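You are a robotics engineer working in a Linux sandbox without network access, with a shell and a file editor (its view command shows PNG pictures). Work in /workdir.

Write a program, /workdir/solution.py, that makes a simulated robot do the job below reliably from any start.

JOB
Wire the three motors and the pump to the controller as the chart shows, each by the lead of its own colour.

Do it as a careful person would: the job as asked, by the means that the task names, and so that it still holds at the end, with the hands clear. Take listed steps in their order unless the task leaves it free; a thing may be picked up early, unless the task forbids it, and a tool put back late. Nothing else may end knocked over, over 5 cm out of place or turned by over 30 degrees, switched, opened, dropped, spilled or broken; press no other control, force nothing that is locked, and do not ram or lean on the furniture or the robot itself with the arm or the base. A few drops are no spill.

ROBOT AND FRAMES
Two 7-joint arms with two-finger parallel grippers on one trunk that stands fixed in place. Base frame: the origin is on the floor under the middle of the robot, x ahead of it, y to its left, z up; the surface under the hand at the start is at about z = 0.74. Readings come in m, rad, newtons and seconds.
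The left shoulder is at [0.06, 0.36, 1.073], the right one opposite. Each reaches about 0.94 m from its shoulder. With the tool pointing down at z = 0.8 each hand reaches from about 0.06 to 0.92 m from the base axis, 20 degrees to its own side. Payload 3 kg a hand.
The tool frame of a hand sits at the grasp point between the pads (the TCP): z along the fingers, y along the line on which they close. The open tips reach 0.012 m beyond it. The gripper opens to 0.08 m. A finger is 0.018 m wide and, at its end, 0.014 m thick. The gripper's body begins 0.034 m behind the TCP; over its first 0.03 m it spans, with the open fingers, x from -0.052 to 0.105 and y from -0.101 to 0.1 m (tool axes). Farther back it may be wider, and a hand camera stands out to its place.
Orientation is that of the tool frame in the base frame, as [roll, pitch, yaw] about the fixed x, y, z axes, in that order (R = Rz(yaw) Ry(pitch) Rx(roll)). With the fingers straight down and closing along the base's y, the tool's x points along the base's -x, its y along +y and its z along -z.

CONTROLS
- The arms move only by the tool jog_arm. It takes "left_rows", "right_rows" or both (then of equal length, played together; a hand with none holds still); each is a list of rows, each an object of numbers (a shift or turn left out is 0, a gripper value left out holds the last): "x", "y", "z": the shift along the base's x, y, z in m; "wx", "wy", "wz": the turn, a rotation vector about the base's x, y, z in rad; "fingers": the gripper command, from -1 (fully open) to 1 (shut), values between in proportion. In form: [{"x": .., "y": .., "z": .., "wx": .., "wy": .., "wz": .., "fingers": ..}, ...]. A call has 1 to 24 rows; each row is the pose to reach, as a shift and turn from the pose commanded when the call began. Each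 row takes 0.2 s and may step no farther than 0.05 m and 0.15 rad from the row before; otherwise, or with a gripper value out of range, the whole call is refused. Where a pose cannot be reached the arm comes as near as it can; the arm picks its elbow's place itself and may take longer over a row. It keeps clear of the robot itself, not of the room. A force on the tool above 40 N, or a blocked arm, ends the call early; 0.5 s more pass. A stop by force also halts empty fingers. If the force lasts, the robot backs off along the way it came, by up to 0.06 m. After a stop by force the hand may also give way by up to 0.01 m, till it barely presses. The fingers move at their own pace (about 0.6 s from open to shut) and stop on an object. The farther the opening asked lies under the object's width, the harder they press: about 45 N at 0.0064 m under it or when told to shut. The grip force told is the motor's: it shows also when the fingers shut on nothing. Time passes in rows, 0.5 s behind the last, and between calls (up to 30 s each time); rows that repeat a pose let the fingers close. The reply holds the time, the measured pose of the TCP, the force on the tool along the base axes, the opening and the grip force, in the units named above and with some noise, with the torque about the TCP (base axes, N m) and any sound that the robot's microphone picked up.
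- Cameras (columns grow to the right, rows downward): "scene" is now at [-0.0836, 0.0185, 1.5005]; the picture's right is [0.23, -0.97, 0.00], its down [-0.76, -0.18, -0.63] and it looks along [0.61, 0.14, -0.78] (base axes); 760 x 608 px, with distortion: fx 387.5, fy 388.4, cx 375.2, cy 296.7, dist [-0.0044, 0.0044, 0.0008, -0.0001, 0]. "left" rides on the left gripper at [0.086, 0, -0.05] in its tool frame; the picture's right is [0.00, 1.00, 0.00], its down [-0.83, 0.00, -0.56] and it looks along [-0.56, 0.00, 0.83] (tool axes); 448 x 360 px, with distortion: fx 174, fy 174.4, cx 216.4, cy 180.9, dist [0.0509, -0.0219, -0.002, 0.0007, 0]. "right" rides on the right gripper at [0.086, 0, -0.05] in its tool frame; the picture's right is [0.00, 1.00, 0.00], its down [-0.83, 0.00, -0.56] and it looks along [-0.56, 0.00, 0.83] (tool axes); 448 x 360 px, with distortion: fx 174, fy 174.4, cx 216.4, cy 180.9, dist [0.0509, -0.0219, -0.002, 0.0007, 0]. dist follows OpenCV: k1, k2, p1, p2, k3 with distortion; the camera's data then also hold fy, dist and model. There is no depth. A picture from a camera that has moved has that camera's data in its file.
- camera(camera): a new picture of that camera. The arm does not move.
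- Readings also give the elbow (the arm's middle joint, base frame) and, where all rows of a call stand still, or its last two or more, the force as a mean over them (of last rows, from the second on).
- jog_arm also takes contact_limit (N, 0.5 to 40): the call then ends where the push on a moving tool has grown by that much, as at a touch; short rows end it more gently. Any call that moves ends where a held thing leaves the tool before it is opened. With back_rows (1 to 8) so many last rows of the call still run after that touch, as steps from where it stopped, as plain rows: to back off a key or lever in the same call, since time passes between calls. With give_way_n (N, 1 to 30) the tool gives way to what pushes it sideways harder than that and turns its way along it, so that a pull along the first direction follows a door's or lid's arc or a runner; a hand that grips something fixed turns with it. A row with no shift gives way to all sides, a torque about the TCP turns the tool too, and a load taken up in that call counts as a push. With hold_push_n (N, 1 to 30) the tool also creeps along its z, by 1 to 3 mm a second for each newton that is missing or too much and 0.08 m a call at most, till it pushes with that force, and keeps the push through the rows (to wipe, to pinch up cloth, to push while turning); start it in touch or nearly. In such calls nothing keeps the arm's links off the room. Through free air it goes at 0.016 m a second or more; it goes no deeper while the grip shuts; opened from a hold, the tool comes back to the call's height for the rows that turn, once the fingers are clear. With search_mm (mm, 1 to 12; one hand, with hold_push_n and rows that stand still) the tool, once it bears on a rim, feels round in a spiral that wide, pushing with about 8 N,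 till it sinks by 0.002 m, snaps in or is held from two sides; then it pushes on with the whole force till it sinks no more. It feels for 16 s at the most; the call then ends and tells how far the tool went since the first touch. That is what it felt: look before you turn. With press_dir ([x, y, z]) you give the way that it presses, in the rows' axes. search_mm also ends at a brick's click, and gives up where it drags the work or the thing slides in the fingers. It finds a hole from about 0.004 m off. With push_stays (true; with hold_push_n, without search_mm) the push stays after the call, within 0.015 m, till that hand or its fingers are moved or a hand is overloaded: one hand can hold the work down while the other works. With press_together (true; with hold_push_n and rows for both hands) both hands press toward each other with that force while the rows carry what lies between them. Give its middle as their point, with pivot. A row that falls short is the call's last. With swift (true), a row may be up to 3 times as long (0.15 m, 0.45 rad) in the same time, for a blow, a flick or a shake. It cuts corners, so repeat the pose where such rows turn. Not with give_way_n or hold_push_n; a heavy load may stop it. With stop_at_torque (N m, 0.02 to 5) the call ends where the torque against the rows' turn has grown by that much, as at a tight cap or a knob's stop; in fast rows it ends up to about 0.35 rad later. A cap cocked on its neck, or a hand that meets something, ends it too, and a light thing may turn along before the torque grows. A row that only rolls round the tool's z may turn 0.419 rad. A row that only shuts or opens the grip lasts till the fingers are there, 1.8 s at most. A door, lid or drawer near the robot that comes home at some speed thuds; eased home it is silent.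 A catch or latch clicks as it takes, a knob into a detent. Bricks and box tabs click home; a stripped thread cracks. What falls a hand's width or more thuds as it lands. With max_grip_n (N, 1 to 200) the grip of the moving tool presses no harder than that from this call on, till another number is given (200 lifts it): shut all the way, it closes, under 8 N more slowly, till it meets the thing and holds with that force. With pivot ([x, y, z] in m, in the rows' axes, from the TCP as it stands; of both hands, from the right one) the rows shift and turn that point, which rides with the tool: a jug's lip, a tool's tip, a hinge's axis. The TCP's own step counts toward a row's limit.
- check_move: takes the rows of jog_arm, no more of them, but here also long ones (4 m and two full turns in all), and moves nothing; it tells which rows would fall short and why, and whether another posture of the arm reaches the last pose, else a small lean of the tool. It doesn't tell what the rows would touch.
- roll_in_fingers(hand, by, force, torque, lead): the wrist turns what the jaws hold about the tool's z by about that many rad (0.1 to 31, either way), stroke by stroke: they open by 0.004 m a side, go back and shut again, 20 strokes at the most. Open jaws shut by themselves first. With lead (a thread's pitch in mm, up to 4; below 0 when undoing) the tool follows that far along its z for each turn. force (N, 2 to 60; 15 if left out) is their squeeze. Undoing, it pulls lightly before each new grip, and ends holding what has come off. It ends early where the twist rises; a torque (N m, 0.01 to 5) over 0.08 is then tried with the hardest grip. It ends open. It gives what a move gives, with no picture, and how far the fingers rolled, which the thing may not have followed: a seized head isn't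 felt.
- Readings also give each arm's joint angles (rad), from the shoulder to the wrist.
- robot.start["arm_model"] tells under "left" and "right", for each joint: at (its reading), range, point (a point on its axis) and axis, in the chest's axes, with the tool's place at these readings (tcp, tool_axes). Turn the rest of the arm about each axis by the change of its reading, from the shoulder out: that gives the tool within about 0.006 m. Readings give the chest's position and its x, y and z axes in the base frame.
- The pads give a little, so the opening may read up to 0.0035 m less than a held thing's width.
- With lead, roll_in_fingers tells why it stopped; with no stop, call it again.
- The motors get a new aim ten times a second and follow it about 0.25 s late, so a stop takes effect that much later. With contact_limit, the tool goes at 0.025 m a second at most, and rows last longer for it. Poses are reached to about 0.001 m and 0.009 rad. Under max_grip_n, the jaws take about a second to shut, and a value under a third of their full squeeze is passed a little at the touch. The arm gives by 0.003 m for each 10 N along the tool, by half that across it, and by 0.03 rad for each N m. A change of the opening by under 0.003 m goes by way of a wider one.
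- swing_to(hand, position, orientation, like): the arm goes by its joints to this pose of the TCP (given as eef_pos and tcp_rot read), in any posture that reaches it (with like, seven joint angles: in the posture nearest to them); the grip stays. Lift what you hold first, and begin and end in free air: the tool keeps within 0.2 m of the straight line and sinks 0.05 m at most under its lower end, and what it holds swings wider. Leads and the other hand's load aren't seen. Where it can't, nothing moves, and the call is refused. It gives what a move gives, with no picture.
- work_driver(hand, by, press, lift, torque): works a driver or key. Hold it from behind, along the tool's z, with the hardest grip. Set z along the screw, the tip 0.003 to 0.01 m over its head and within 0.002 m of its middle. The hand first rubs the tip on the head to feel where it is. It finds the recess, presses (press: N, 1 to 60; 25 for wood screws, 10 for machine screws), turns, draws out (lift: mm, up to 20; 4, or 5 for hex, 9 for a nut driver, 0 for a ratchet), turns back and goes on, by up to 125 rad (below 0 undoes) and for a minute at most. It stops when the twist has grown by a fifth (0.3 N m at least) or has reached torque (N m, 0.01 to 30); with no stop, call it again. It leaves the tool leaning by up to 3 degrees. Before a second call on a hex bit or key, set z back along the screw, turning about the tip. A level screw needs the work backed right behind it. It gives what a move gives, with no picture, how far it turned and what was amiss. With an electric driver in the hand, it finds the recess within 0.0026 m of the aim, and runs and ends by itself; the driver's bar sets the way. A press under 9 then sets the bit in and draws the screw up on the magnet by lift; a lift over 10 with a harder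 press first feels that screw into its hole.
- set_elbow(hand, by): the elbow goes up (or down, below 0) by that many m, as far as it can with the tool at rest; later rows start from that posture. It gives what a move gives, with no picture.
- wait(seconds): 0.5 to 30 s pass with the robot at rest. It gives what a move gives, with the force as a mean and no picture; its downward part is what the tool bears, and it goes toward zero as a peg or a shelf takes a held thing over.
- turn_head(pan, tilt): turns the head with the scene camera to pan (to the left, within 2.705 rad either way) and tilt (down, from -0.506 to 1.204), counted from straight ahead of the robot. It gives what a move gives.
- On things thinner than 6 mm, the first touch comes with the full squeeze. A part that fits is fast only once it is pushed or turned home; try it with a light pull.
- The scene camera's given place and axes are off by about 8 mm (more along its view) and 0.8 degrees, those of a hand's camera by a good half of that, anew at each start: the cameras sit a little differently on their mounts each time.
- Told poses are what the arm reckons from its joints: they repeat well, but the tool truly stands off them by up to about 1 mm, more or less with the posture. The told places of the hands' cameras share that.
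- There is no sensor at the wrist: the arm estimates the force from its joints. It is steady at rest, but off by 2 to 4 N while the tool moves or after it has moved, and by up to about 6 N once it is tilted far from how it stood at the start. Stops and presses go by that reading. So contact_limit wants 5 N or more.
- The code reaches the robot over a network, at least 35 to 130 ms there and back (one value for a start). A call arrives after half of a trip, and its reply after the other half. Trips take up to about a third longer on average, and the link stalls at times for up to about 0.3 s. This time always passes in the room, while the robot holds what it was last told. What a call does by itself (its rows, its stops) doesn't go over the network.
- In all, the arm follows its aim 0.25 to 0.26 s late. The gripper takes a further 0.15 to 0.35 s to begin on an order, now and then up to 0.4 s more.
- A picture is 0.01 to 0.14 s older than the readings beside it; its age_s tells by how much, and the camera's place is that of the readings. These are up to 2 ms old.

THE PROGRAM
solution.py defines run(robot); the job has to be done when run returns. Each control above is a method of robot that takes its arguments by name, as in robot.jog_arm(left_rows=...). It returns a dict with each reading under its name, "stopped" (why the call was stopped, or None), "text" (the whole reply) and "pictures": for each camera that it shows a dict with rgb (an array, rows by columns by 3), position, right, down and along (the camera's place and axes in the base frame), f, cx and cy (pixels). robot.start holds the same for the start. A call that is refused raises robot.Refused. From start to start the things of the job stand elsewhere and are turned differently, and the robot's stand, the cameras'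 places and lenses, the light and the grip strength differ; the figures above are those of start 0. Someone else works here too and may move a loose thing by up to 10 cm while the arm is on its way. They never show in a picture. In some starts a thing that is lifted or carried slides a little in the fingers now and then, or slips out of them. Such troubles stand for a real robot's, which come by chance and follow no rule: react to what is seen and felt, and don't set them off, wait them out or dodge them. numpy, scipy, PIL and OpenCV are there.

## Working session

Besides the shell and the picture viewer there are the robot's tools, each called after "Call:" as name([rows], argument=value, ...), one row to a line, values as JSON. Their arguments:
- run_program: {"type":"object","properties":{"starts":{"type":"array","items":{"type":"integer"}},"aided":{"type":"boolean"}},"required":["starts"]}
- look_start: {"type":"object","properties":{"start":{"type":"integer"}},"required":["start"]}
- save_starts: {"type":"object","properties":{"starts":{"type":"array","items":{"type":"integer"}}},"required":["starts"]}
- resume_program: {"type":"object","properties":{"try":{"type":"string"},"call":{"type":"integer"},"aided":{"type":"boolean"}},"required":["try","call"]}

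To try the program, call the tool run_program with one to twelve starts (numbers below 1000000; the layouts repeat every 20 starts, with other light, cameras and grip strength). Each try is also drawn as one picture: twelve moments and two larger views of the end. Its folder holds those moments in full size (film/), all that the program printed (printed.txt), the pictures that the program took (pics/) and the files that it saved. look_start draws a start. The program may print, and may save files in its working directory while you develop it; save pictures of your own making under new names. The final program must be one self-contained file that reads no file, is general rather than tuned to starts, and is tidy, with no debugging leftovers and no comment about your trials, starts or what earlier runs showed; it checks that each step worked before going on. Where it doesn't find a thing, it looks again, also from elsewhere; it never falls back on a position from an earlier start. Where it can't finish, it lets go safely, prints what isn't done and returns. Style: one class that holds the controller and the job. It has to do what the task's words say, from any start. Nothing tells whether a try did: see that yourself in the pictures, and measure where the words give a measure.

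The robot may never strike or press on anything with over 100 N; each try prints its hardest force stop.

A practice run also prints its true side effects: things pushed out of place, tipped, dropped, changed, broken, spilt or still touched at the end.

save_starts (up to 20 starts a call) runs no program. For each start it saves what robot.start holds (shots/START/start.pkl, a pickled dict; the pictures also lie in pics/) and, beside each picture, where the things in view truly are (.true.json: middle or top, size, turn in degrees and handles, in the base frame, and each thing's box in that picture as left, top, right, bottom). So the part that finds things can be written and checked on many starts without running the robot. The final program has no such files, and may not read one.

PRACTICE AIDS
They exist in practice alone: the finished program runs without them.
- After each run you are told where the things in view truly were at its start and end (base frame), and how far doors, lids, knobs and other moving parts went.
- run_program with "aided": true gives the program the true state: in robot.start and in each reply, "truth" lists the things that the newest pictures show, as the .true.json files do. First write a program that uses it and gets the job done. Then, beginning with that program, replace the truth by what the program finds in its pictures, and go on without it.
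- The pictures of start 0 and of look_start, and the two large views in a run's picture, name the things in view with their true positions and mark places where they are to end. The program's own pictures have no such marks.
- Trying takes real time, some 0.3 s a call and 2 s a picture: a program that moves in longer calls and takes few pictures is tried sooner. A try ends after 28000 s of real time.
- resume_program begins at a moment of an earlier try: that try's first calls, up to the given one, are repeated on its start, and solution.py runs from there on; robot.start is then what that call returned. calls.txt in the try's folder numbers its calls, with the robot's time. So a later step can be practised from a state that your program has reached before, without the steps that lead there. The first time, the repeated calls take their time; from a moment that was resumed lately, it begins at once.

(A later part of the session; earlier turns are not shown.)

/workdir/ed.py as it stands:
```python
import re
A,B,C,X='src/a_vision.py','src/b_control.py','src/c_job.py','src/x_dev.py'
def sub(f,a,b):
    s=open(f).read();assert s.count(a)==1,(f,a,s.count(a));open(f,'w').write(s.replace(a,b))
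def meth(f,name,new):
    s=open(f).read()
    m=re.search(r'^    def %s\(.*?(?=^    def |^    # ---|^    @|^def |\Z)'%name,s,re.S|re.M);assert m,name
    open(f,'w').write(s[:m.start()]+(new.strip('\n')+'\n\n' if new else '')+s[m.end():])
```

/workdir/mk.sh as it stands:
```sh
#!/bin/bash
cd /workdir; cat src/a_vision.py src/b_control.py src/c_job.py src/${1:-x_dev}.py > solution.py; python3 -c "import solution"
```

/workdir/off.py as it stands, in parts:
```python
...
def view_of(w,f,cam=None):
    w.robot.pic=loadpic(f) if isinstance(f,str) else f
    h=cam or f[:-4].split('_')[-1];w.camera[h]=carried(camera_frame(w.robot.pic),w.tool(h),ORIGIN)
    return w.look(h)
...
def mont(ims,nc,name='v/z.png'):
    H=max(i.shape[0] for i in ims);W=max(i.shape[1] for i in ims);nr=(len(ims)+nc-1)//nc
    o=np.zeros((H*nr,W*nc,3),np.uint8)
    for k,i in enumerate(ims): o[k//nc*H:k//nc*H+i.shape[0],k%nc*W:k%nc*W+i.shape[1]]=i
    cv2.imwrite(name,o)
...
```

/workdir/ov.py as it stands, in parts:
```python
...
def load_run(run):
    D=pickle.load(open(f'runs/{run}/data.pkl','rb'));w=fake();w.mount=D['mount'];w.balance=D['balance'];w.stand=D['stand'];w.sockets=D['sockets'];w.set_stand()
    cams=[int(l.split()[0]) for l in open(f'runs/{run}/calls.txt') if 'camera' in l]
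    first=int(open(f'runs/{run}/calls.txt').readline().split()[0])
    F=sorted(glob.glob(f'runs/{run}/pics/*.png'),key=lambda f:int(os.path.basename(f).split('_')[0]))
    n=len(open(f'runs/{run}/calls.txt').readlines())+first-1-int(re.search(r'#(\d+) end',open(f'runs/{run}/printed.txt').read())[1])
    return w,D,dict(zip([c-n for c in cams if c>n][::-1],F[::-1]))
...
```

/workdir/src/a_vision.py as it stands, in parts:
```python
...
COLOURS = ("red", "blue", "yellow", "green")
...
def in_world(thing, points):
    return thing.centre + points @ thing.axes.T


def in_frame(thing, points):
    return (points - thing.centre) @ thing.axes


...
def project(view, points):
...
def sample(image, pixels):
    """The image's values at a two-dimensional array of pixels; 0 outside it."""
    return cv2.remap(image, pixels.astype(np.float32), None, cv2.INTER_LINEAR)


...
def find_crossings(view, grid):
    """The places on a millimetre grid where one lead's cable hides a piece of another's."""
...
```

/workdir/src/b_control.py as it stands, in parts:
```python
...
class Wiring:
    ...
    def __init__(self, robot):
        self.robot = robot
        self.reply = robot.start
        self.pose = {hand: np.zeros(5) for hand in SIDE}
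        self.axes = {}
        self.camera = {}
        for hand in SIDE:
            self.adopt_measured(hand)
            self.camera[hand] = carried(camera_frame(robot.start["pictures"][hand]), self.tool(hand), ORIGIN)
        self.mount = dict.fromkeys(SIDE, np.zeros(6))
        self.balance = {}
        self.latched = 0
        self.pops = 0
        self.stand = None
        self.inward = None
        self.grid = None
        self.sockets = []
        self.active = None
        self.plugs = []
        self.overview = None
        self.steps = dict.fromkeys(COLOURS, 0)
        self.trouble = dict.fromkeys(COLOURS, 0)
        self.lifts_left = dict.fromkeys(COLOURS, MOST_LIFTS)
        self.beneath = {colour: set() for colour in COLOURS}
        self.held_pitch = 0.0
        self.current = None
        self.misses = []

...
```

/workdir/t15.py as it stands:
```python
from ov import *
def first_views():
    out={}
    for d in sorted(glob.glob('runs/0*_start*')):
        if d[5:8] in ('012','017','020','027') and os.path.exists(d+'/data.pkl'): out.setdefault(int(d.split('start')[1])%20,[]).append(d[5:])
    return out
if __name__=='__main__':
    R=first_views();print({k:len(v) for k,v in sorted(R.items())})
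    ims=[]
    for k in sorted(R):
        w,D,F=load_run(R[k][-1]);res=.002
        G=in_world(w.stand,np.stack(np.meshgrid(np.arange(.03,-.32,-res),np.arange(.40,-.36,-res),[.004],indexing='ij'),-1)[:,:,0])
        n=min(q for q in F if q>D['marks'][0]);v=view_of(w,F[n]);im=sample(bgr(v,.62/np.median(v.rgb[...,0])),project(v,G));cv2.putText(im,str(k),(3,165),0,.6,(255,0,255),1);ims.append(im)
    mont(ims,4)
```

```bash
cd /workdir && sed -n 1,330p src/c_job.py
```

```text
    def open_sockets(self, colour=None):
        return [socket for socket in self.sockets if not socket.filled and colour in (None, socket.colour)]

    def mate(self, socket):
        """The socket at the other end of the same lead."""
        return next(other for other in self.sockets if other.colour == socket.colour and other is not socket)

    def home(self, hand, socket):
        """The plug as it sits in a socket, by the measure of one hand."""
        return Record(colour=socket.colour, centre=socket.places[hand] - BODY[1, 0] * self.inward,
                      axes=self.stand.axes, yaw=yaw_of(self.inward))

    # ------------------------------------------------------------ finding plugs

    def inspect_sockets(self):
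        """See which of the plugs that were pushed home sit there."""
        for hand, group in (("right", self.sockets[:2]), ("right", self.sockets[2:6]), ("left", self.sockets[6:])):
            doubtful = [socket for socket in group if socket.pushed]
            middle = np.mean([in_frame(self.stand, socket.centre)[1] for socket in group])
            for aside in (0, 0.04, -0.04):
                if doubtful:
                    self.use(hand)
                    view = self.look_from(hand, self.at_stand(0.05, middle + aside, 0.13, tilt=-0.1))
                    for socket in doubtful:
                        socket.cover = mouth_cover(view, self.home(hand, socket))
                        socket.filled = socket.cover > 0.75
                    doubtful = [socket for socket in doubtful if not socket.filled]

    def survey_plugs(self):
        """Look over the bench, from more places and from nearer as long as a loose plug is missing."""
        places = [(0.11, left, 0.18) for left in (0, 0.17, -0.17)]
        places += itertools.product((0.03, 0.15), (0.09, -0.09), [0.115])
        found = []
        for count, place in enumerate(places):
            view = self.look_from(self.active, self.at_stand(*place, tilt=-0.2))
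            if count == 0:
                self.overview = view
            found += [plug for plug in find_plugs(view, self.grid)
                      if plug.score > (0.82 if in_frame(self.stand, plug.centre)[0] < -0.03 else 1.05)]
            self.plugs = []
            for plug in sorted(found, key=attrgetter("score"), reverse=True):
                rivals = [apart(plug, other) for other in self.plugs if other.colour == plug.colour]
                if len(rivals) < len(self.open_sockets(plug.colour)) and min(rivals, default=1) > 0.014:
                    self.plugs.append(plug)
            if sum(plug.score > (1.15 if count < 2 else 0.95) for plug in self.plugs) == len(self.open_sockets()):
                break

    def find_again(self, view, plug):
        """Update a plug from a new picture; false if it is no longer about there."""
        for span in (6, 20):
            seen = match_plug(view, plug.colour, plug.centre, span)
            if seen.score > (1.25 if span < 10 else 0.87) and min(self.plugs, key=lambda p: apart(p, seen)) is plug:
                vars(plug).update(vars(match_plug(view, plug.colour, seen.centre, 6)))
                return True
        return False

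    # ------------------------------------------------------------ planning

    def devices(self):
        return [(self.stand, box) for box in DEVICES]

    def obstacles(self, target):
        """All that the hand has to keep off while it takes the target."""
        boxes = self.devices() + [(socket, SEATED) for socket in self.sockets if socket.filled]
        return boxes + [(plug, box) for plug in self.plugs if plug is not target for box in (BODY, NOSE, BOOT)]

    def seat_pose(self, hand, plug, grip, socket):
        """The tool pose that has the plug home in the socket, or None if the arm cannot get there."""
        home, square = self.home(hand, socket), Record(**{**vars(grip), "skew": 0})
        seat, start = grip_pose(hand, home, square), grip_pose(hand, plug, grip)
        if seat is None or abs(seat[3] - start[3] - wrapped(home.yaw - plug.yaw)) > 1:
            return None
        return seat if is_clear(seat, 0.018, self.devices(), 0.001) else None

    def cables_at(self, plug, cables, pose, points, heights):
        """The share of tool points that would come down on a cable at any of the heights."""
        flat = in_world(tool_frame(pose), points) * [1, 1, 0]
        layers = flat + (self.stand.centre[2] + np.array(heights))[:, None, None] * UP
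        return sample(cables, project(plug.view, layers)).mean()

    def entry(self, plug, grasp, cables, obstacles):
        """Where to lower the fingers so that they brush other cables aside, and what that way costs."""
        grip = grasp.grip

        def overhang(pose):
            if in_frame(self.stand, pose[:3])[0] < -0.12:
                return 0.0
            return 40 * self.cables_at(plug, cables, pose, np.vstack([grip.gap, grip.soles]), [0.02, 0.035])

        best, over_plug = grasp.pose, grip.gap[np.abs(grip.gap[:, 1]) < 0.009]
        least = (overhang(best) + 40 * self.cables_at(plug, cables, best, over_plug, [0.014])
                 + 10 * self.cables_at(plug, cables, best, grip.gap, [0.014]))
        for way in (1, -1):
            for distance in np.arange(0.01, 0.055, 0.01):
                pose, cost = shifted(grasp.pose, way * distance * heading(grasp.pose[3])), 0.5 + 60 * distance
                if cost > least or spare_reach(grasp.hand, pose) < 0 or not is_clear(pose, grip.opening, obstacles):
                    break
                cost += overhang(pose) + 90 * self.cables_at(plug, cables, pose, grip.gap, [0.003, 0.014, 0.03])
                if cost < least:
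                    best, least = pose, cost
        return best, least

    def best_grasp(self, plug, grips, obstacles, socket=None, margin=0.002, like=None):
        """The cheapest clear grasp; with a socket, one from which the plug can be pushed into it."""
        cables, best, least = stray_cables(plug), None, np.inf
        misses = [miss for miss in self.misses if miss.colour == plug.colour and apart(miss, plug) < 0.02]
        for grip, hand in itertools.product(grips, socket.places if socket else SIDE):
            if grip.cost >= least:
                break
            pose = grip_pose(hand, plug, grip)
            seat = self.seat_pose(hand, plug, grip, socket) if socket and pose is not None else pose
            if seat is None:
                continue
            cost = grip.cost + 0.1 * (hand != self.active)
            cost += sum(miss.cost for miss in misses if miss.applies(grip))
            cost += 20 * max(0.0, 0.025 - min(spare_reach(hand, pose), spare_reach(hand, seat)))
            cost += 2 * bool(like and (hand != like.hand or abs(pose[3] - like.pose[3]) > 1))
            cost += self.cables_at(plug, cables, pose, grip.soles, [0.003]) * (40 if grip.floor < 0.004 else 3)
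            lowest = in_frame(self.stand, in_world(tool_frame(pose), PALM))[:, 2].min()
            if cost < least and lowest > 0.008 and is_clear(pose, grip.opening, obstacles, margin):
                grasp = Record(hand=hand, grip=grip, pose=pose, seat=seat)
                grasp.entry, risk = self.entry(plug, grasp, cables, obstacles)
                grasp.cost = cost + risk
                if grasp.cost < least:
                    best, least = grasp, grasp.cost
        return best

    def plan_grasp(self, plug, socket=None, like=None):
        """A grasp for wiring the plug to a socket or, without one, just for moving it."""
        grips = SQUARE_GRIPS if socket else CARRYING_GRIPS
        return self.best_grasp(plug, grips, self.obstacles(plug), socket, like=like)

    def seated_grasp(self, socket, goal):
        """A grasp of the plug in a socket by a hand that can push it into the goal, or None."""
        for hand in (self.active, other_hand(self.active)):
            if hand in socket.places and hand in goal.places:
                pose, seat = (grip_pose(hand, self.home(hand, place), SEATED_GRIP) for place in (socket, goal))
                if pose is not None and seat is not None:
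                    return Record(hand=hand, grip=SEATED_GRIP, pose=pose, entry=pose, seat=seat)
        return None

    def clutter(self, spot, length, width):
        """The share of the ground round a spot that is not bare bench."""
        ground = in_world(spot, lattice([[-length, -width, -0.004], [length, width, -0.004]], 0.002))
        return 1 - sample(self.overview.layers["wood"], project(self.overview, ground[None])).mean()

    def free_spot(self, plug, socket, grasp):
        """The tool pose at which the grasp can lay the plug to be wired from there, or None."""
        obstacles = self.obstacles(plug)
        twins = [other for other in self.plugs if other.colour == plug.colour and other is not plug]
        bend, spots = bend_of(plug), []
        for centre in in_world(self.stand, lattice([[-0.23, -0.27, 0.007], [-0.095, 0.33, 0.007]], 0.015)):
            yaw = plug.yaw + np.clip(wrapped(yaw_of(centre - bend) - plug.yaw), -0.6, 0.6)
            spot = Record(colour=plug.colour, centre=centre, axes=turned(yaw), yaw=yaw, view=self.overview)
            crossed = any(in_frame(twin, centre)[1] * in_frame(twin, plug.centre)[1] < 0 for twin in twins)
            spot.cost = (0.5 * apart(spot, plug) + abs(LEAD_LENGTH / 2 - np.linalg.norm(centre - bend))
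                         + self.clutter(spot, 0.024, 0.03) + 0.15 * crossed)
            if all(apart(spot, other) > (0.025 if other is plug else 0.05) for other in self.plugs):
                spots.append(spot)
        for spot in sorted(spots, key=attrgetter("cost")):
            pose = grip_pose(grasp.hand, spot, grasp.grip)
            if (pose is not None and abs(pose[3] - grasp.pose[3]) < 1
                    and is_clear(pose, grasp.grip.opening, obstacles, 0.006)
                    and self.best_grasp(spot, PLAIN_GRIPS, obstacles, socket, margin=0.014)):
                return pose
        return None

    def landing(self, thing, gap):
        """A clear place on the bench, about abreast of a thing and so far in front of the sockets."""
        aim = np.array([-gap, np.clip(in_frame(self.stand, thing.centre)[1], -0.29, 0.29), 0.007])
        spots = [Record(centre=in_world(self.stand, aim + shift), axes=self.stand.axes, miss=np.linalg.norm(shift))
                 for shift in lattice([[-0.02, -0.08, 0], [0.02, 0.08, 0]], 0.02)]
        return min(spots, key=lambda spot: self.clutter(spot, 0.045, 0.05) + 0.5 * spot.miss).centre

    # ------------------------------------------------------------ handling

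    def is_empty(self, hand):
        """Whether the shut fingers have lost their plug."""
        return self.opening(hand) < 0.004

    def holds(self, grasp):
        return grasp.grip.widths[0] < self.opening(grasp.hand) < grasp.grip.widths[1]

    def holds_edgewise(self, hand):
        return abs(self.opening(hand) - 2 * BODY[1, 2]) < 0.0015

    def let_go(self, hand, opening):
        self.grip(hand, max(opening, self.opening(hand) + 0.005))
        self.rise(hand, 0.04)

    def note_miss(self, plug, cost, applies=bool):
        """Make some grips, or all of them, dearer on a plug for as long as it lies there."""
        self.misses.append(Record(colour=plug.colour, centre=plug.centre, applies=applies, cost=cost))

    def close_on(self, plug, grasp):
        """Lower the open fingers at the entry, go to the grasp and shut them; true if they hold."""
        hand, opening = grasp.hand, grasp.grip.opening
        self.use(hand)
        if self.travel(hand, shifted(grasp.entry, 0.025 * UP), LOOK_HEIGHT, opening=opening):
            sweep = [shifted(pose, max(0.002 - grasp.grip.floor, 0) * UP) for pose in (grasp.entry, grasp.pose)]
            self.move(hand, *sweep, grasp.pose, contact_limit=8)
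        if np.linalg.norm(self.tool(hand).centre - grasp.pose[:3]) < 0.003:
            self.grip(hand, 0)
            if self.holds(grasp) or self.holds_edgewise(hand):
                return True
        self.note_miss(plug, 3, lambda grip: grip.widths == grasp.grip.widths)
        self.let_go(hand, opening)
        return False

    def aim(self, plug, socket, grasp):
        """Plan a grasp anew after a close look from above it; None if the plug or the grasp is gone."""
        for _ in range(3):
            self.use(grasp.hand)
            above = grasp.pose[:3] * [1, 1, 0] + 0.025 * heading(grasp.pose[3]) + (BENCH_Z + LOOK_HEIGHT) * UP
            view = self.look_from(grasp.hand, np.r_[above, grasp.pose[3], min(grasp.pose[4], 0) / 2])
            plug.confirmed = self.find_again(view, plug)
            if not plug.confirmed:
                self.note_miss(plug, 6)
                return None
            grasp, before = self.plan_grasp(plug, socket, like=grasp), grasp
            if not grasp or (grasp.hand == before.hand and abs(grasp.pose[3] - before.pose[3]) < 1):
                break
        return grasp

    def draw_out(self, plug, grasp):
        """Lift a grasped plug in such a way that cables lying on its nose or its tail slide off."""
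        nose, hand = heading(plug.yaw), grasp.hand
        brushed = (grasp.pose - grasp.entry)[:3] @ nose
        spine = project(plug.view, in_world(plug, lattice([[-0.045, 0, 0.005], [0.022, 0, 0.005]], 0.002)[None]))
        crossed = sample(stray_cables(plug), spine)[0] > 0.5
        shifts = [0.01 * UP]
        if brushed > 0.005 or crossed[-9:].any():
            shifts += [0.01 * UP - (max(brushed, 0) + 0.02) * nose]
        shifts += [shifts[-1] + 0.045 * UP]
        if brushed < -0.005 or crossed[:20].any():
            shifts += [0.07 * UP + 0.07 * nose]
        tethers = [socket.centre for socket in self.sockets if socket.filled and socket.colour == plug.colour]
        way = [pose for pose in (shifted(grasp.pose, shift) for shift in shifts)
               if spare_reach(hand, pose) > 0 and is_clear(pose, self.opening(hand), self.obstacles(plug))
               and all(np.linalg.norm(pose[:3] - tether) < LEAD_LENGTH - 0.07 for tether in tethers)]
        if way:
            self.glide(hand, *way, speed=0.06)

    def lay_down(self, grasp, pose, height):
        """Lay the held plug on the bench at a tool pose; a hand that has lost it only draws back."""
        hand = grasp.hand
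        if not self.is_empty(hand):
            self.travel(hand, shifted(pose, 0.015 * UP), height, speed=0.1)
        if not self.is_empty(hand):
            self.move(hand, pose, contact_limit=6)
        self.let_go(hand, grasp.grip.opening)

    def set_aside(self, plug, socket, grasp):
        """Move a grasped plug to where it can be grasped for wiring."""
        spot = self.free_spot(plug, socket, grasp)
        self.lay_down(grasp, grasp.pose if spot is None else spot, 0.05)

    def lay_out(self, grasp, socket):
        """Lift the whole lead by the held plug and lay it down with its free end in the open.

        While it hangs, it is carried away from any half-wired lead that it may be hooked through.
        """
        hand, landing = grasp.hand, self.landing(self.mate(socket), 0.17)
        turn = 1.7 * np.sign(in_frame(self.mate(socket), socket.centre)[1])
        away, top = heading(yaw_of(self.inward) + turn), LEAD_LENGTH + 0.05

        def over(distance, height):
            point = landing + distance * away + height * UP
            return within_reach(hand, np.r_[point, grasp.seat[3] + turn, grasp.seat[4]])

        detours = [over(0.35 * np.sign((landing - anchor.centre) @ away), top)
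                   for anchor in self.anchors(socket.colour)]
        self.lifts_left[socket.colour] -= 1
        self.beneath[socket.colour] = set()
        if not (self.glide(hand, shifted(self.pose[hand], 0.1 * UP), over(0, 0.22), speed=0.12)
                and self.move(hand, over(0, top), contact_limit=6)
                and all(self.move(hand, detour, contact_limit=6) and self.move(hand, over(0, top), speed=0.1)
                        for detour in detours)):
            if not self.is_empty(hand):
                self.lifts_left[socket.colour] = 0
                self.glide(hand, over(0, 0.12), speed=0.1)
            return
        arc = [over(0.48 * np.sin(angle), 0.48 * np.cos(angle)) for angle in (0.1, 0.4, 0.7, 1.05)]
        if not self.move(hand, *arc, speed=0.1) and not self.reply["stopped"]:
            self.untwist(hand, arc[-1])
        self.glide(hand, over(0.3, 0.1), speed=0.1)

    def held_plug(self, hand, guess):
        """The held plug as the hand's camera sees it; it and the guess are in the tool frame."""
        view, tool = self.look(hand), self.tool(hand)
        freedom, best = [0.006, 0.003, 0.006, 0.01, 0.3, 0.02], None
        for shift, pitch in itertools.product((0, 0.003, -0.003), (0, 0.25, -0.25)):
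            start = nudged(carried(guess, ORIGIN, tool), np.array([shift, 0, shift, 0, pitch, 0]))
            fitted = fit_plug(view, fit_plug(view, start, freedom), freedom)
            if best is None or fitted.fit > best.fit + 0.05:
                best = fitted
            if best.fit > 0.65:
                break
        body = silhouette(view, best, corners(BODY), 0) > 0
        best.snagged = (view.layers["lead"] - view.layers[best.colour])[body].sum() > 0.04 * body.sum()
        # The pads hide a little of the plug's width, which makes it seem farther off than it is.
        best.centre = best.centre + 0.018 * (view.centre - best.centre)
        return carried(best, tool, ORIGIN)

    def true_seat(self, grasp, socket):
        """The seating pose for the plug as it is seen to lie in the fingers; None if it lies badly."""
        home = self.home(grasp.hand, socket)
        meant = carried(home, tool_frame(grasp.seat), ORIGIN)
        seen = self.held_plug(grasp.hand, meant)
        self.held_pitch = 0.0
        if seen.snagged or seen.fit < 0.45:
            return None
        offset, self.held_pitch = in_frame(meant, seen.centre), pitch_between(meant, seen)
        if not -0.2 < abs(grasp.grip.tilt) + self.held_pitch < 0.7 or np.linalg.norm(offset) > 0.009:
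            return None
        plug = nudged(meant, np.r_[offset, 0, self.held_pitch, 0])
        for short, slant in itertools.product((0, 0.004), (0, 0.05, -0.05, 0.1, -0.1)):
            tool = carried(ORIGIN, plug, nudged(home, np.array([0, 0, NOSE[1, 0] * slant, 0, slant, 0])))
            seat = np.r_[tool.centre, grasp.seat[3], np.arcsin(-tool.axes[2, 0])]
            if is_clear(shifted(seat, -short * self.inward), 0.018, self.devices(), 0.0005):
                return seat
        return None

    def feel_home(self, hand, search_mm):
        """Feel for the socket's mouth with the held plug, and push on until it sinks no more."""
        self.jog(hand, [self.pose[hand]] * 9, hold_push_n=20, search_mm=search_mm, press_dir=self.inward.tolist())

    def push_on(self, hand, setback):
        """Take a plug that is half in farther back, so that the fingers clear the socket, and push again."""
```

```bash
cd /workdir && sed -n 331,620p src/c_job.py; cat src/x_exp.py src/z_run.py; diff src/x_exp.py src/x_dev.py
```

```text
        self.grip(hand, SEATED_GRIP.opening)
        self.move(hand, shifted(self.pose[hand], -setback * self.inward), speed=0.02)
        self.grip(hand, 0)
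        if not self.is_empty(hand):
            self.feel_home(hand, search_mm=2)

    def push_home(self, hand, seat):
        """Push the held plug into the socket before it; true if it snapped in, else it is drawn back."""
        before = shifted(seat, -0.017 * self.inward)
        latched = self.latched
        if self.glide(hand, shifted(before, 0.025 * UP), before, speed=0.07):
            self.move(hand, shifted(seat, 0.002 * self.inward), speed=0.01, contact_limit=10)
            if not self.is_empty(hand):
                self.feel_home(hand, search_mm=5)
        missing = (seat[:3] - self.tool(hand).centre) @ self.inward
        if self.latched <= latched and missing < 0.005 and not self.is_empty(hand):
            self.push_on(hand, max(missing, 0) + 0.003)
        if self.latched > latched:
            return True
        self.move(hand, shifted(self.pose[hand], -0.017 * self.inward), speed=0.04)
        return False

    def lay_before(self, grasp, socket):
        """Lay the held plug down in front of its socket, pointing at it."""
        spot = self.landing(socket, 0.14 if self.mate(socket).filled else 0.1)
        pose = shifted(grasp.seat, spot - self.home(grasp.hand, socket).centre)
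        pose = within_reach(grasp.hand, pose)
        self.lay_down(grasp, pose, 0.075)

    def connect(self, grasp, socket):
        """Take the held plug to its socket and push it home, or else put it down again."""
        hand = grasp.hand
        waiting = shifted(grasp.seat, self.stand.axes @ [-0.065, 0.035 * SIDE[hand], 0.025])
        for _ in range(2):
            arrived = self.travel(hand, waiting, 0.075, speed=0.12)
            seat = self.true_seat(grasp, socket) if arrived and self.holds(grasp) else None
            if seat is None:
                break
            if self.push_home(hand, seat):
                socket.pushed = socket.filled = True
                self.trouble[socket.colour] = 0
                self.let_go(hand, SEATED_GRIP.opening)
                return
        self.lay_before(grasp, socket)

    def lift_loop(self, plug, grasp, socket):
        """Lift a half-wired lead's loop clear of the bench's corner, where it could catch."""
        top = bend_of(plug) + 0.05 * heading(plug.yaw) + 0.27 * UP
        if self.near_corner(plug, 0.05) and np.linalg.norm(top - self.mate(socket).centre) < LEAD_LENGTH - 0.05:
            self.move(grasp.hand, within_reach(grasp.hand, np.r_[top, grasp.pose[3:]]),
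                      shifted(grasp.seat, 0.16 * UP - 0.1 * self.inward), speed=0.1)

    def press_home(self):
        """Feel for each plug that does not look seated, and press it in again if it is there.

        While fewer plugs were heard to latch than are seen, the others are pressed as well.
        """
        def seated():
            return sum(socket.filled for socket in self.sockets)

        for socket in sorted((socket for socket in self.sockets if socket.pushed), key=attrgetter("cover")):
            grasp = self.seated_grasp(socket, socket)
            if (not socket.filled or self.latched < seated()) and grasp and self.close_on(socket, grasp):
                self.feel_home(grasp.hand, search_mm=2)
                self.let_go(grasp.hand, SEATED_GRIP.opening)
                socket.filled = True
        self.latched = seated()

    def begin_again(self, socket):
        """Take a lead's one seated plug over to its other socket, which draws out and untwists the loose end."""
        goal = self.mate(socket) if self.seated_grasp(socket, self.mate(socket)) else socket
        grasp = self.seated_grasp(socket, goal)
        if not grasp or not self.close_on(socket, grasp):
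            return False
        self.move(grasp.hand, shifted(grasp.pose, -0.015 * self.inward), contact_limit=30)
        self.glide(grasp.hand, shifted(grasp.pose, -0.015 * self.inward),
                   shifted(grasp.pose, 0.025 * UP - 0.02 * self.inward),
                   shifted(grasp.pose, 0.05 * UP - 0.06 * self.inward), speed=0.07)
        socket.pushed = socket.filled = False
        if self.may_lift(socket.colour):
            self.lay_out(grasp, goal)
        self.connect(grasp, goal)
        return True

    def pull_out(self, colour, reach):
        """Draw a loose plug to open ground by the cable within so much of it; true if that was done."""
        pulls = [Record(plug=plug, run=run, cost=3 * apart(run, plug) + self.clutter(run, 0.015, 0.025))
                 for plug in self.plugs if plug.colour == colour
                 for run in cable_runs(plug.view, colour, self.grid) if apart(run, plug) < reach]
        for pull in sorted(pulls, key=attrgetter("cost")):
            grasp = self.best_grasp(pull.run, CABLE_GRIPS, self.obstacles(pull.run))
            if grasp and grasp.cost < 3:
                break
        else:
            return False
        if not self.close_on(pull.run, grasp):
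            return False
        goal = shifted(grasp.pose, self.landing(pull.plug, 0.14) - pull.plug.centre + 0.01 * UP)
        self.travel(grasp.hand, within_reach(grasp.hand, goal), 0.035, contact_limit=5)
        self.let_go(grasp.hand, grasp.grip.opening)
        return True

    # ------------------------------------------------------------ the job

    def pairings(self, colour):
        """A lead's loose plugs with the sockets that leave its cable uncrossed, the device's end first."""
        plugs = [plug for plug in self.plugs if plug.colour == colour]
        sockets = self.open_sockets(colour)
        if len(plugs) == 2:
            left = np.cross(UP, plugs[0].axes[:, 0] + plugs[1].axes[:, 0])
            plugs.sort(key=lambda plug: plug.centre @ left)
        pairs = list(zip(plugs, sockets) if len(plugs) == 2 else itertools.product(plugs, sockets))
        return sorted(pairs, key=lambda pair: -apart(pair[1], self.stand))

    def near_corner(self, plug, margin=0.0):
        """Whether the lead's loop lies far out in front of an end of the stand."""
        gap, left, _ = np.abs(in_frame(self.stand, bend_of(plug)))
        return gap > 0.24 - margin and left > 0.27 - margin

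    def lies_awry(self, plug, socket):
        """Whether carrying this plug straight to its socket could swing the lead's other end astray."""
        if self.mate(socket).filled:
            return False
        ends = [other for other in self.plugs if other.colour == plug.colour]
        gaps = [-in_frame(self.stand, end.centre)[0] for end in ends if end is not plug]
        return (self.near_corner(plug) or min(gaps, default=0) < 0.11
                or any(np.linalg.norm(bend_of(end) - socket.centre) > 0.37 for end in ends))

    def crosses(self, upper, lower):
        """How often the lead of one colour was seen to pass over another."""
        region = silhouette(self.overview, self.stand, corners(WORK_AREA), 0)
        return count_crossings(self.overview, upper, lower, region)

    def anchors(self, colour):
        """The filled sockets of the half-wired leads that a loose lead was seen to lie over."""
        return [socket for socket in self.sockets if socket.colour in self.beneath[colour]
                and socket.filled and not self.mate(socket).filled and len(self.open_sockets(colour)) == 2]

    def may_lift(self, colour):
        """Whether a lead can be lifted whole: one that is woven through a wired lead would knot."""
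        woven = any(self.crosses(colour, other) and self.crosses(other, colour)
                    for other in COLOURS if not self.open_sockets(other))
        return self.lifts_left[colour] > 0 and not woven

    def next_lead(self):
        """The lead to work on: one that lies on top and whose loop will fall on few of the loose plugs."""
        def harm(first, later):
            a, b = (socket.centre - 0.05 * self.inward for socket in self.sockets if socket.colour == first)
            bend = (a + b) / 2 - 0.18 * self.inward
            loop = np.vstack([np.linspace(a, bend, 30), np.linspace(b, bend, 30)])
            covered = sum(np.exp(-(np.linalg.norm((loop - plug.centre)[:, :2], axis=1).min() / 0.05) ** 2)
                          for plug in self.plugs if plug.colour == later)
            lifted = any(self.lies_awry(*pair) for pair in self.pairings(first)[:1])
            under, over = self.crosses(later, first), self.crosses(first, later)
            return covered + (2.0 if over else 0.4) * under + lifted * (2.8 if under or over else 0.3)

        colours = [colour for colour in COLOURS if self.open_sockets(colour)]
        harms = {pair: harm(*pair) for pair in itertools.permutations(colours, 2)}
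        order = min(itertools.permutations(colours),
                    key=lambda order: sum(harms[pair] for pair in itertools.combinations(order, 2)))
        return min(order, key=lambda colour: (self.steps[colour] // STEPS_PER_TURN,
                                              not (self.anchors(colour) and self.may_lift(colour)),
                                              len(self.open_sockets(colour)), colour != self.current))

    def next_step(self, colour):
        """The best step with a lead, if any: to wire one of its plugs (with a target) or to set it aside."""
        steps = []
        for rank, (plug, socket) in enumerate(self.pairings(colour)):
            for target, bias in ((socket, 5 * rank), (None, 5 * rank + 3)):
                grasp = self.plan_grasp(plug, target)
                if grasp:
                    steps.append(Record(plug=plug, socket=socket, target=target, grasp=grasp, cost=grasp.cost + bias))
        for step in sorted(steps, key=attrgetter("cost")):
            if step.target or self.free_spot(step.plug, step.socket, step.grasp) is not None:
                return step
        return None

    def ease_twist(self, step, grasp):
        """Deal with a plug that its twisted cable keeps on its narrow side, and that is held so.

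        At first a loose lead is left to be taken by its other end, and the end of a half-wired
        one is laid where its cable lies easy. If that has not helped, the loose lead is laid
        out afresh, and the half-wired one is left to be begun again.
        """
        plug, half_wired = step.plug, self.mate(step.socket).filled
        self.trouble[plug.colour] += 2
        stubborn = self.trouble[plug.colour] > PATIENCE
        if stubborn == half_wired:
            self.note_miss(plug, 6)
            self.let_go(grasp.hand, grasp.grip.opening)
            return
        self.draw_out(plug, grasp)
        if not step.target:
            self.set_aside(plug, step.socket, grasp)
            return
        if not half_wired and self.may_lift(plug.colour):
            self.lay_out(grasp, step.socket)
        self.lay_before(grasp, step.socket)

    def carry_out(self, step, grasp):
        """Wire a grasped plug, or put it down better if it is not held well enough for that."""
        plug, socket = step.plug, step.socket
        if self.holds_edgewise(grasp.hand):
            self.ease_twist(step, grasp)
            return
        self.draw_out(plug, grasp)
        if not step.target or not self.holds(grasp):
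            self.set_aside(plug, socket, grasp)
        elif self.true_seat(grasp, socket) is not None:
            if self.mate(socket).filled:
                self.lift_loop(plug, grasp, socket)
            elif (self.lies_awry(plug, socket) or self.anchors(plug.colour)) and self.may_lift(plug.colour):
                self.lay_out(grasp, socket)
            self.connect(grasp, socket)
        else:
            self.set_aside(plug, socket, grasp)
            plug.centre = np.r_[self.pose[grasp.hand][:2], plug.centre[2]]
            self.note_miss(plug, 1, lambda grip: grip.tilt == grasp.grip.tilt)
            self.note_miss(plug, 5, partial(leans_badly, self.held_pitch))

    def rescue(self, colour, step):
        """Take stronger measures if a lead has no good step or makes no headway; true if any was taken."""
        wired = [socket for socket in self.sockets if socket.colour == colour and socket.filled]
        stuck, stubborn = not step or step.cost > 10, wired and self.trouble[colour] > PATIENCE
        if stuck and not stubborn and self.pull_out(colour, 0.1 if wired else LEAD_LENGTH):
            return True
        return wired and (stuck or stubborn) and self.begin_again(wired[0])

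    def advance(self, colour):
        """Take the next step with a lead."""
        step = self.next_step(colour)
        self.current = colour
        self.steps[colour] += 1
        self.trouble[colour] += 1
        if self.rescue(colour, step):
            self.misses = []
            return
        grasp = step and self.aim(step.plug, step.target, step.grasp)
        if step and step.plug.confirmed and (not grasp or grasp.cost > step.grasp.cost + 2):
            step = self.next_step(colour)
            grasp = step and self.aim(step.plug, step.target, step.grasp)
        if grasp and self.close_on(step.plug, grasp):
            self.carry_out(step, grasp)

    def free_hand(self):
        """Put down whatever the working hand still holds."""
        hand = self.active
        self.settle()
        self.adopt_measured(hand)
        if self.reply[hand + "_finger_force"] > 5:
            gap = -in_frame(self.stand, self.pose[hand][:3])[0]
            self.move(hand, shifted(self.pose[hand], min(gap - 0.12, 0) * self.inward), contact_limit=25)
            self.move(hand, np.r_[self.pose[hand][:2], BENCH_Z + 0.015, self.pose[hand][3:]], contact_limit=6)
            self.let_go(hand, 0.034)

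    def work(self):
        """Take a step with the lead whose turn it is, and inspect the sockets if there is reason to."""
        pops = self.pops
        self.survey_plugs()
        for upper, lower in itertools.permutations(COLOURS, 2):
            if self.crosses(upper, lower):
                self.beneath[upper].add(lower)
        self.advance(self.next_lead())
        if self.pops > pops or self.steps[self.current] % STEPS_PER_INSPECTION == 0 or not self.open_sockets():
            self.inspect_sockets()
            self.press_home()

    def wire(self):
        """Work until every lead is wired or given up."""
        for _ in range(len(COLOURS) * MOST_STEPS):
            try:
                self.work()
            except self.robot.Refused:
                self.free_hand()
            if all(self.steps[socket.colour] >= MOST_STEPS for socket in self.open_sockets()):
                break

    def run(self):
        if self.survey_stand():
            self.wire()
            for socket in self.open_sockets():
                print(f"Not done: a {socket.colour} socket has no plug in it.")
        else:
            print("Not done: the sockets could not be found.")
        self.park(self.active)


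import pickle,time
class Dev(Wiring):
    def log(s,*a): print('#%d'%s.n,*a)
    def __init__(s,robot):
        s.n=0;s.truth=None;s.quiet=False;s.marks=[];s.info='';s.q=np.zeros(2)
        class P:
            def __getattr__(_,k):
                f=getattr(robot,k)
                if not callable(f) or k=='Refused': return f
                def g(**kw):
                    try: r=f(**kw)
                    except robot.Refused as e: s.log('   ~ REFUSED',k,str(e)[:200]);raise
                    s.n+=1
                    if r.get('truth'): s.truth=r['truth']
                    hs=[l[:150] if l.startswith('heard') else 'SHORT '+l.split('can: ')[-1][:110] for l in r['text'].splitlines() if l.startswith('heard') or 'short' in l]
                    st=str(r['stopped']).split('): ',1)[-1][:60]
                    if st.startswith('the force on the tool changed'): st='touch'
                    if k=='swing_to': s.log('   ~ SWING',np.round(s.reply[kw['hand']+'_joint angles'],1),np.round(r[kw['hand']+'_joint angles'],1))
                    if (r['stopped'] or hs) and not (s.quiet and st[:20] in 'touch|None|it sank and bears again' and hs in ([],['heard: snap'])): s.log('   ~',st,hs or '',s.rel(np.array(r[s.active+'_eef_pos']),3) if s.stand and s.active+'_eef_pos' in r else '')
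                    return r
                return g
        super().__init__(P())
    def rel(s,p,n=2): return '('+','.join('%.0f'%x for x in (in_frame(s.stand,p[:3])*[-1e3,1e3,1e3])[:n])+')'
    def ps(s,p): return '%s%s%.0f'%(p.colour[0],s.rel(p.centre),np.degrees(p.yaw))+('/%.2f'%p.score if p.score<1.15 else '')
    def true(s,c,p):
        T=[t for t in s.truth or [] if t['name']==c+' plug']
        return min(T,key=lambda t:np.linalg.norm(t['centre']-p)) if T else None
    def survey_stand(s):
        ok=super().survey_stand()
        if ok: s.log('stand',s.stand.centre,np.degrees(yaw_of(s.stand.axes[:,0])).round(2),'L-R',(np.mean([k.places['left']-k.places['right'] for k in s.sockets[2:6]],0)*1e3).round(1))
        return ok
    def survey_plugs(s):
        n=s.n;super().survey_plugs();s.marks.append(n);s.log('S',' '.join(map(s.ps,sorted(s.plugs,key=lambda p:p.colour))),'' if len(s.plugs)==len(s.open_sockets()) else 'MISSING')
    def inspect_sockets(s):
        super().inspect_sockets();s.log('I',' '.join(k.colour[0]+'%.2f'%k.cover if k.pushed else '.' for k in s.sockets),'latched',s.latched)

    def close_on(s,p,g):
        s.shut=-1;ok=super().close_on(p,g);k=g.grip
        s.log(' grasp %s %s t%.0f%s ti%.2f%s%s c%.1f%s'%(s.current[0],g.hand[0].upper(),np.degrees(k.turn),' s%.2f'%k.skew if k.skew else '',k.tilt,' fl%.0f'%(k.floor*1e3) if k.floor>.003 else '',' op%.0f'%(k.opening*1e3) if k.opening!=.034 else '',getattr(g,'cost',0),' e%.0f'%((g.entry-g.pose)[:3]@heading(g.pose[3])*1e3) if g.entry is not g.pose else ''),s.rel(g.pose),'%.1f'%(s.opening(g.hand)*1e3) if ok else 'FAILED %.1f'%s.shut);return ok
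    def grip(s,hand,opening,**k):
        r=super().grip(hand,opening,**k)
        if opening==0: s.shut=s.opening(hand)*1e3
        return r
    def aim(s,plug,*a):
        g=super().aim(plug,*a)
        if not g: s.log(' AIM','no grasp' if plug.confirmed else 'not seen',s.ps(plug))
        return g
    def lay_down(s,grasp,pose,*a):
        s.log(' lay',s.rel(pose));s.quiet=True;super().lay_down(grasp,pose,*a);s.quiet=False
    def lay_out(s,grasp,socket):
        s.log(' layout',s.rel(s.landing(s.mate(socket),.17)),'UNHOOK'*len(s.anchors(socket.colour)));return super().lay_out(grasp,socket)
    def begin_again(s,socket):
        s.log(' UNPLUG',socket.colour);return super().begin_again(socket)
    def pull_out(s,c,*a):
        s.log(' PULL',c);r=super().pull_out(c,*a);s.log(' PULL',r,s.rel(s.pose[s.active]));return r
    def may_lift(s,c):
        r=super().may_lift(c)
        if not r: s.log(' NOLIFT',s.lifts_left[c])
        return r
    def desc(s,p): return '[%.1f %.1f %.1f %.0f]'%(*in_frame(s.meant,p.centre)*1e3,np.degrees(pitch_between(s.meant,p)))
    def held_plug(s,hand,guess):
        p=super().held_plug(hand,guess);m=carried(s.meant,ORIGIN,s.tool(hand));t=s.true(p.colour,m.centre)
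        s.info='f%.2f%s%s'%(p.fit,' SNAG' if p.snagged else '',s.desc(p))+(' T[%.1f %.1f %.1f %d]'%(*in_frame(m,np.array(t['centre']))*1e3,90-t.get('tilt',0)) if t else '');return p
    def true_seat(s,g,socket):
        s.meant=carried(s.home(g.hand,socket),tool_frame(g.seat),ORIGIN);r=super().true_seat(g,socket)
        if r is None: s.log('  UNSOUND',s.info,s.rel(s.pose[g.hand],3))
        return r

    def push_home(s,hand,seat,*a):
        s.quiet=True;ok=super().push_home(hand,seat,*a);s.quiet=False;q=s.reply[hand+'_joint angles'];s.log('  push' if ok else '  push FAILED','[%.1f %.1f %.1f]'%tuple((s.tool(hand).centre-seat[:3])*1e3),s.info,'q %.1f %.1f'%(q[2],q[4]));return ok
    def push_on(s,hand,d):
        s.log('  REGRIP %.1f'%(d*1e3));super().push_on(hand,d)
    def run(s):
        try: super().run()
        finally:
            for k in s.sockets: vars(k).pop('grasp',0)
            pickle.dump(dict(marks=s.marks,mount=s.mount,balance=s.balance,stand=s.stand,sockets=s.sockets),open('data.pkl','wb'))
            s.log('end');print(' '*2500)


def run(robot):
    np.set_printoptions(precision=3,suppress=True,linewidth=200)
    Dev(robot).run()

class Exp(Dev):
    film=False
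    def lay_out(s,*a):
        s.film=True;super().lay_out(*a);s.film=False
    def jog(s,*a,**k):
        r=super().jog(*a,**k)
        if s.film: s.robot.camera(camera='scene')
        return r
    def wire(s):
        s.robot.turn_head(pan=0.1,tilt=0.85)
        for i in range(9):
            s.work()
            if not s.open_sockets('red')+s.open_sockets('yellow'): break
        s.survey_plugs()
def run(robot):
    np.set_printoptions(precision=3,suppress=True,linewidth=200)
    Exp(robot).run()


def run(robot):
    Wiring(robot).run()
86,103d85
< 
< class Exp(Dev):
<     film=False
<     def lay_out(s,*a):
<         s.film=True;super().lay_out(*a);s.film=False
<     def jog(s,*a,**k):
<         r=super().jog(*a,**k)
<         if s.film: s.robot.camera(camera='scene')
<         return r
<     def wire(s):
<         s.robot.turn_head(pan=0.1,tilt=0.85)
<         for i in range(9):
<             s.work()
<             if not s.open_sockets('red')+s.open_sockets('yellow'): break
<         s.survey_plugs()
< def run(robot):
<     np.set_printoptions(precision=3,suppress=True,linewidth=200)
<     Exp(robot).run()
```

```bash
cd /workdir && cat t18.py ov.py; ls runs | tail -40; ls v
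```

```text
from t15 import *
R=first_views()
for d in glob.glob('runs/029_*')+glob.glob('runs/030_*'): R[int(d.split('start')[1])%20].append(d[5:])
for k in sorted(R):
    for run in R[k]:
        w,D,F=load_run(run);n=min(q for q in F if q>D['marks'][0]);v=view_of(w,F[n])
        o=' '.join('%s>%s(%.0f,%.0f)'%(c.upper[0],c.lower[0],*(in_frame(w.stand,c.centre)[:2]*[-1e3,1e3])) for c in find_crossings(v,w.grid))
        if o: print(k,run,o)
# top-down montage of the survey views of a run:  ov.py run [first last]
from off import *
import re
def load_run(run):
    D=pickle.load(open(f'runs/{run}/data.pkl','rb'));w=fake();w.mount=D['mount'];w.balance=D['balance'];w.stand=D['stand'];w.sockets=D['sockets'];w.set_stand()
    cams=[int(l.split()[0]) for l in open(f'runs/{run}/calls.txt') if 'camera' in l]
    first=int(open(f'runs/{run}/calls.txt').readline().split()[0])
    F=sorted(glob.glob(f'runs/{run}/pics/*.png'),key=lambda f:int(os.path.basename(f).split('_')[0]))
    n=len(open(f'runs/{run}/calls.txt').readlines())+first-1-int(re.search(r'#(\d+) end',open(f'runs/{run}/printed.txt').read())[1])
    return w,D,dict(zip([c-n for c in cams if c>n][::-1],F[::-1]))
if __name__=='__main__':
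  ims=[]
  for arg in sys.argv[1:]:
    run,*rng=arg.split(':');lo,hi=(list(map(int,rng))+[0,9999][len(rng):])
    w,D,F=load_run(run);res=.002
    G=in_world(w.stand,np.stack(np.meshgrid(np.arange(.07,-.32,-res),np.arange(.40,-.40,-res),[.004],indexing='ij'),-1)[:,:,0])
    for m in D['marks']:
        n=min(k for k in F if k>m)
        if not lo<=n<=hi: continue
        v=view_of(w,F[n]);im=sample(bgr(v,.62/np.median(v.rgb[...,0])),project(v,G));cv2.putText(im,run[9:]+' #'+str(n),(3,185),0,.45,(255,0,255),1);ims.append(im)
  mont(ims,3);print(len(ims))
020_start61
020_start62
020_start63
020_start66
020_start67
020_start68
020_start69
020_start71
020_start72
020_start75
020_start80
020_start88
021_start72
022_start72
023_start72
024_start75
025_start75
026_start75
027_start100
027_start104
027_start107
027_start108
027_start110
027_start111
027_start112
027_start115
027_start119
027_start120
027_start135
027_start155
028_start107
028_start111
028_start155
029_start100
029_start108
029_start110
029_start135
030_start115
030_start135
030_start155
a.png
b.png
cal.pkl
m0.png
m1.png
m2.png
m3.png
z.png
z1.png
```

```bash
cd /workdir && cat t15.py | head -30; cat > t19.py <<'E'
from t15 import *
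R=first_views()
ims=[]
for k in (15,8,0,10):
    run=R[k][-1]
    w,D,F=load_run(run);n=min(q for q in F if q>D['marks'][0]);v=view_of(w,F[n]);res=.001
    G=in_world(w.stand,np.stack(np.meshgrid(np.arange(.03,-.32,-res),np.arange(.42,-.30,-res),[.004],indexing='ij'),-1)[:,:,0])
    im=sample(bgr(v,.62/np.median(v.rgb[...,0])),project(v,G))
    for c in find_crossings(v,w.grid):
        p=in_frame(w.stand,c.centre);q=(int((.42-p[1])/res),int((.03-p[0])/res));cv2.circle(im,q,12,(255,0,255),1);cv2.putText(im,c.upper[0],(q[0]+10,q[1]-10),0,.5,(255,255,255),1)
    cv2.putText(im,str(k),(3,340),0,.7,(255,0,255),1);ims.append(im)
mont(ims,2)
E
python3 t19.py
```

```text
from ov import *
def first_views():
    out={}
    for d in sorted(glob.glob('runs/0*_start*')):
        if d[5:8] in ('012','017','020','027') and os.path.exists(d+'/data.pkl'): out.setdefault(int(d.split('start')[1])%20,[]).append(d[5:])
    return out
if __name__=='__main__':
    R=first_views();print({k:len(v) for k,v in sorted(R.items())})
    ims=[]
    for k in sorted(R):
        w,D,F=load_run(R[k][-1]);res=.002
        G=in_world(w.stand,np.stack(np.meshgrid(np.arange(.03,-.32,-res),np.arange(.40,-.36,-res),[.004],indexing='ij'),-1)[:,:,0])
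        n=min(q for q in F if q>D['marks'][0]);v=view_of(w,F[n]);im=sample(bgr(v,.62/np.median(v.rgb[...,0])),project(v,G));cv2.putText(im,str(k),(3,165),0,.6,(255,0,255),1);ims.append(im)
    mont(ims,4)
```

View /workdir/v/z.png

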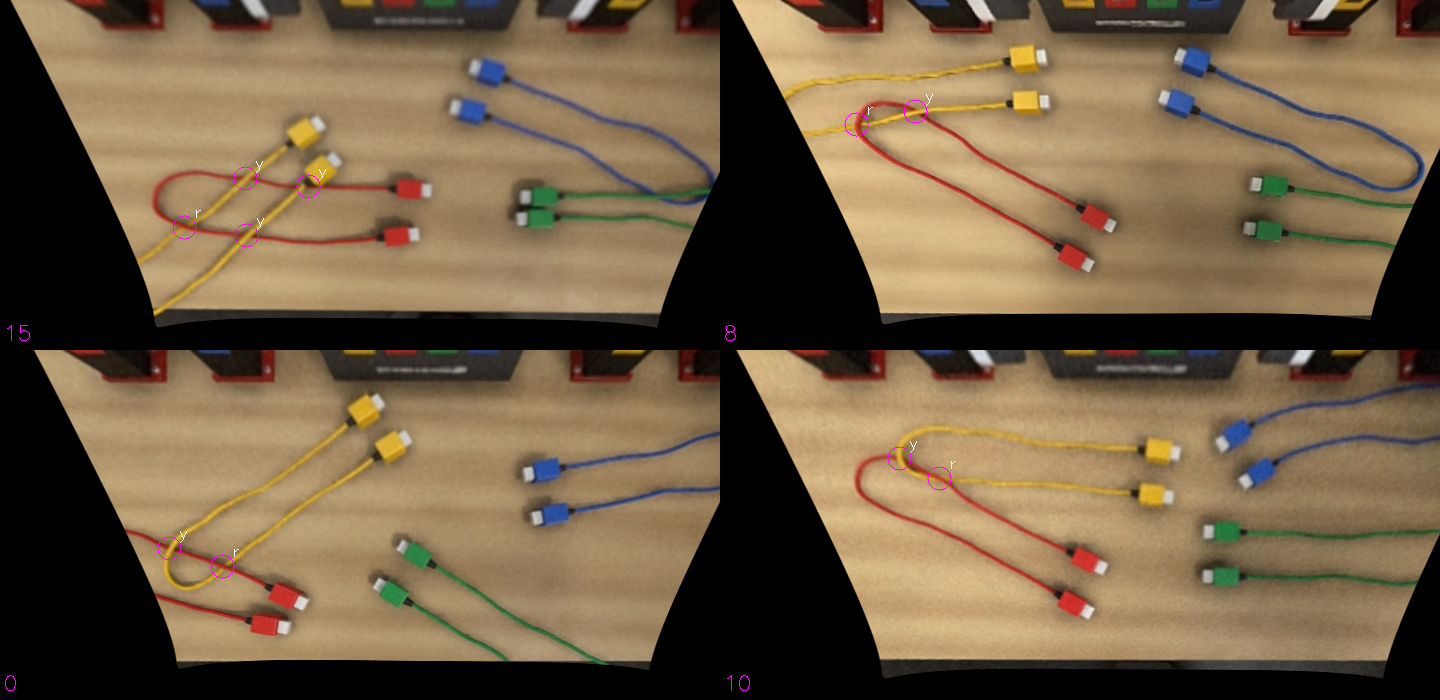

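```bash
cd /workdir && python3 t18.py; cat > e.py <<'E'
from ed import *
meth(C,'crosses','''
    def crosses(self, upper, lower):
        """How often the lead of one colour was seen to pass over another."""
        return sum((crossing.upper, crossing.lower) == (upper, lower) for crossing in self.crossings)
''')
sub(C,"                self.overview = view\n","                self.overview, self.crossings = view, find_crossings(view, self.grid)\n")
sub(B,"        self.overview = None\n","        self.overview = None\n        self.crossings = []\n")
sub(C,"""        for upper, lower in itertools.permutations(COLOURS, 2):
            if self.crosses(upper, lower):
                self.beneath[upper].add(lower)
""","""        for crossing in self.crossings:
            self.beneath[crossing.upper].add(crossing.lower)
""")
sub(C,"lifted * (2.8 if under or over else 0.3)","lifted * (2.8 if under >= max(over, 1) else 0.3)")
E
python3 e.py && ./mk.sh x_exp
```

```text
0 012_start0 y>r(170,256) r>y(188,202)
0 020_start80 y>r(169,253) r>y(188,200)
0 027_start100 y>r(167,253) r>y(186,200)
0 027_start120 y>r(168,250) r>y(186,197)
0 029_start100 y>r(168,250) r>y(186,197)
7 012_start7 g>b(157,-158) r>y(133,215) r>y(158,272) r>y(184,209)
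7 020_start67 g>b(156,-157) r>y(134,214) r>y(160,272) r>y(186,208)
7 027_start107 r>y(131,209) r>y(155,265) r>y(181,204)
8 017_start48 y>r(81,223) r>y(95,281)
8 020_start68 y>r(81,223) r>y(95,280)
8 020_start88 y>r(82,222) r>y(95,280)
8 027_start108 y>r(82,225) r>y(95,283)
8 029_start108 y>r(82,224) r>y(96,282)
10 017_start50 y>r(81,242) r>y(100,201)
10 027_start110 y>r(79,241) r>y(98,201)
10 029_start110 y>r(79,243) r>y(99,203)
11 020_start71 g>b(152,-168)
11 027_start111 g>b(152,-170) g>b(146,-265)
15 020_start75 y>r(158,108) y>r(152,171) y>r(210,169) g>b(154,-293) g>b(162,-244) r>y(201,232)
15 027_start115 y>r(158,110) y>r(150,175) y>r(208,173) r>y(198,235)
15 027_start135 y>r(158,117) y>r(150,173) y>r(208,172) g>b(158,-287) g>b(167,-242) r>y(199,236)
15 027_start155 y>r(156,111) y>r(148,174) y>r(206,173) r>y(197,236)
15 029_start135 y>r(157,116) y>r(151,172) y>r(208,170) g>b(157,-292) g>b(166,-244) r>y(199,234)
15 030_start135 y>r(159,110) y>r(150,172) y>r(209,171) g>b(157,-291) g>b(166,-244) r>y(200,234)
15 030_start155 y>r(158,109) y>r(151,173) y>r(208,171) r>y(199,234)
15 030_start115 y>r(158,109) y>r(150,173) y>r(207,170) g>b(168,-250) r>y(198,233)
```

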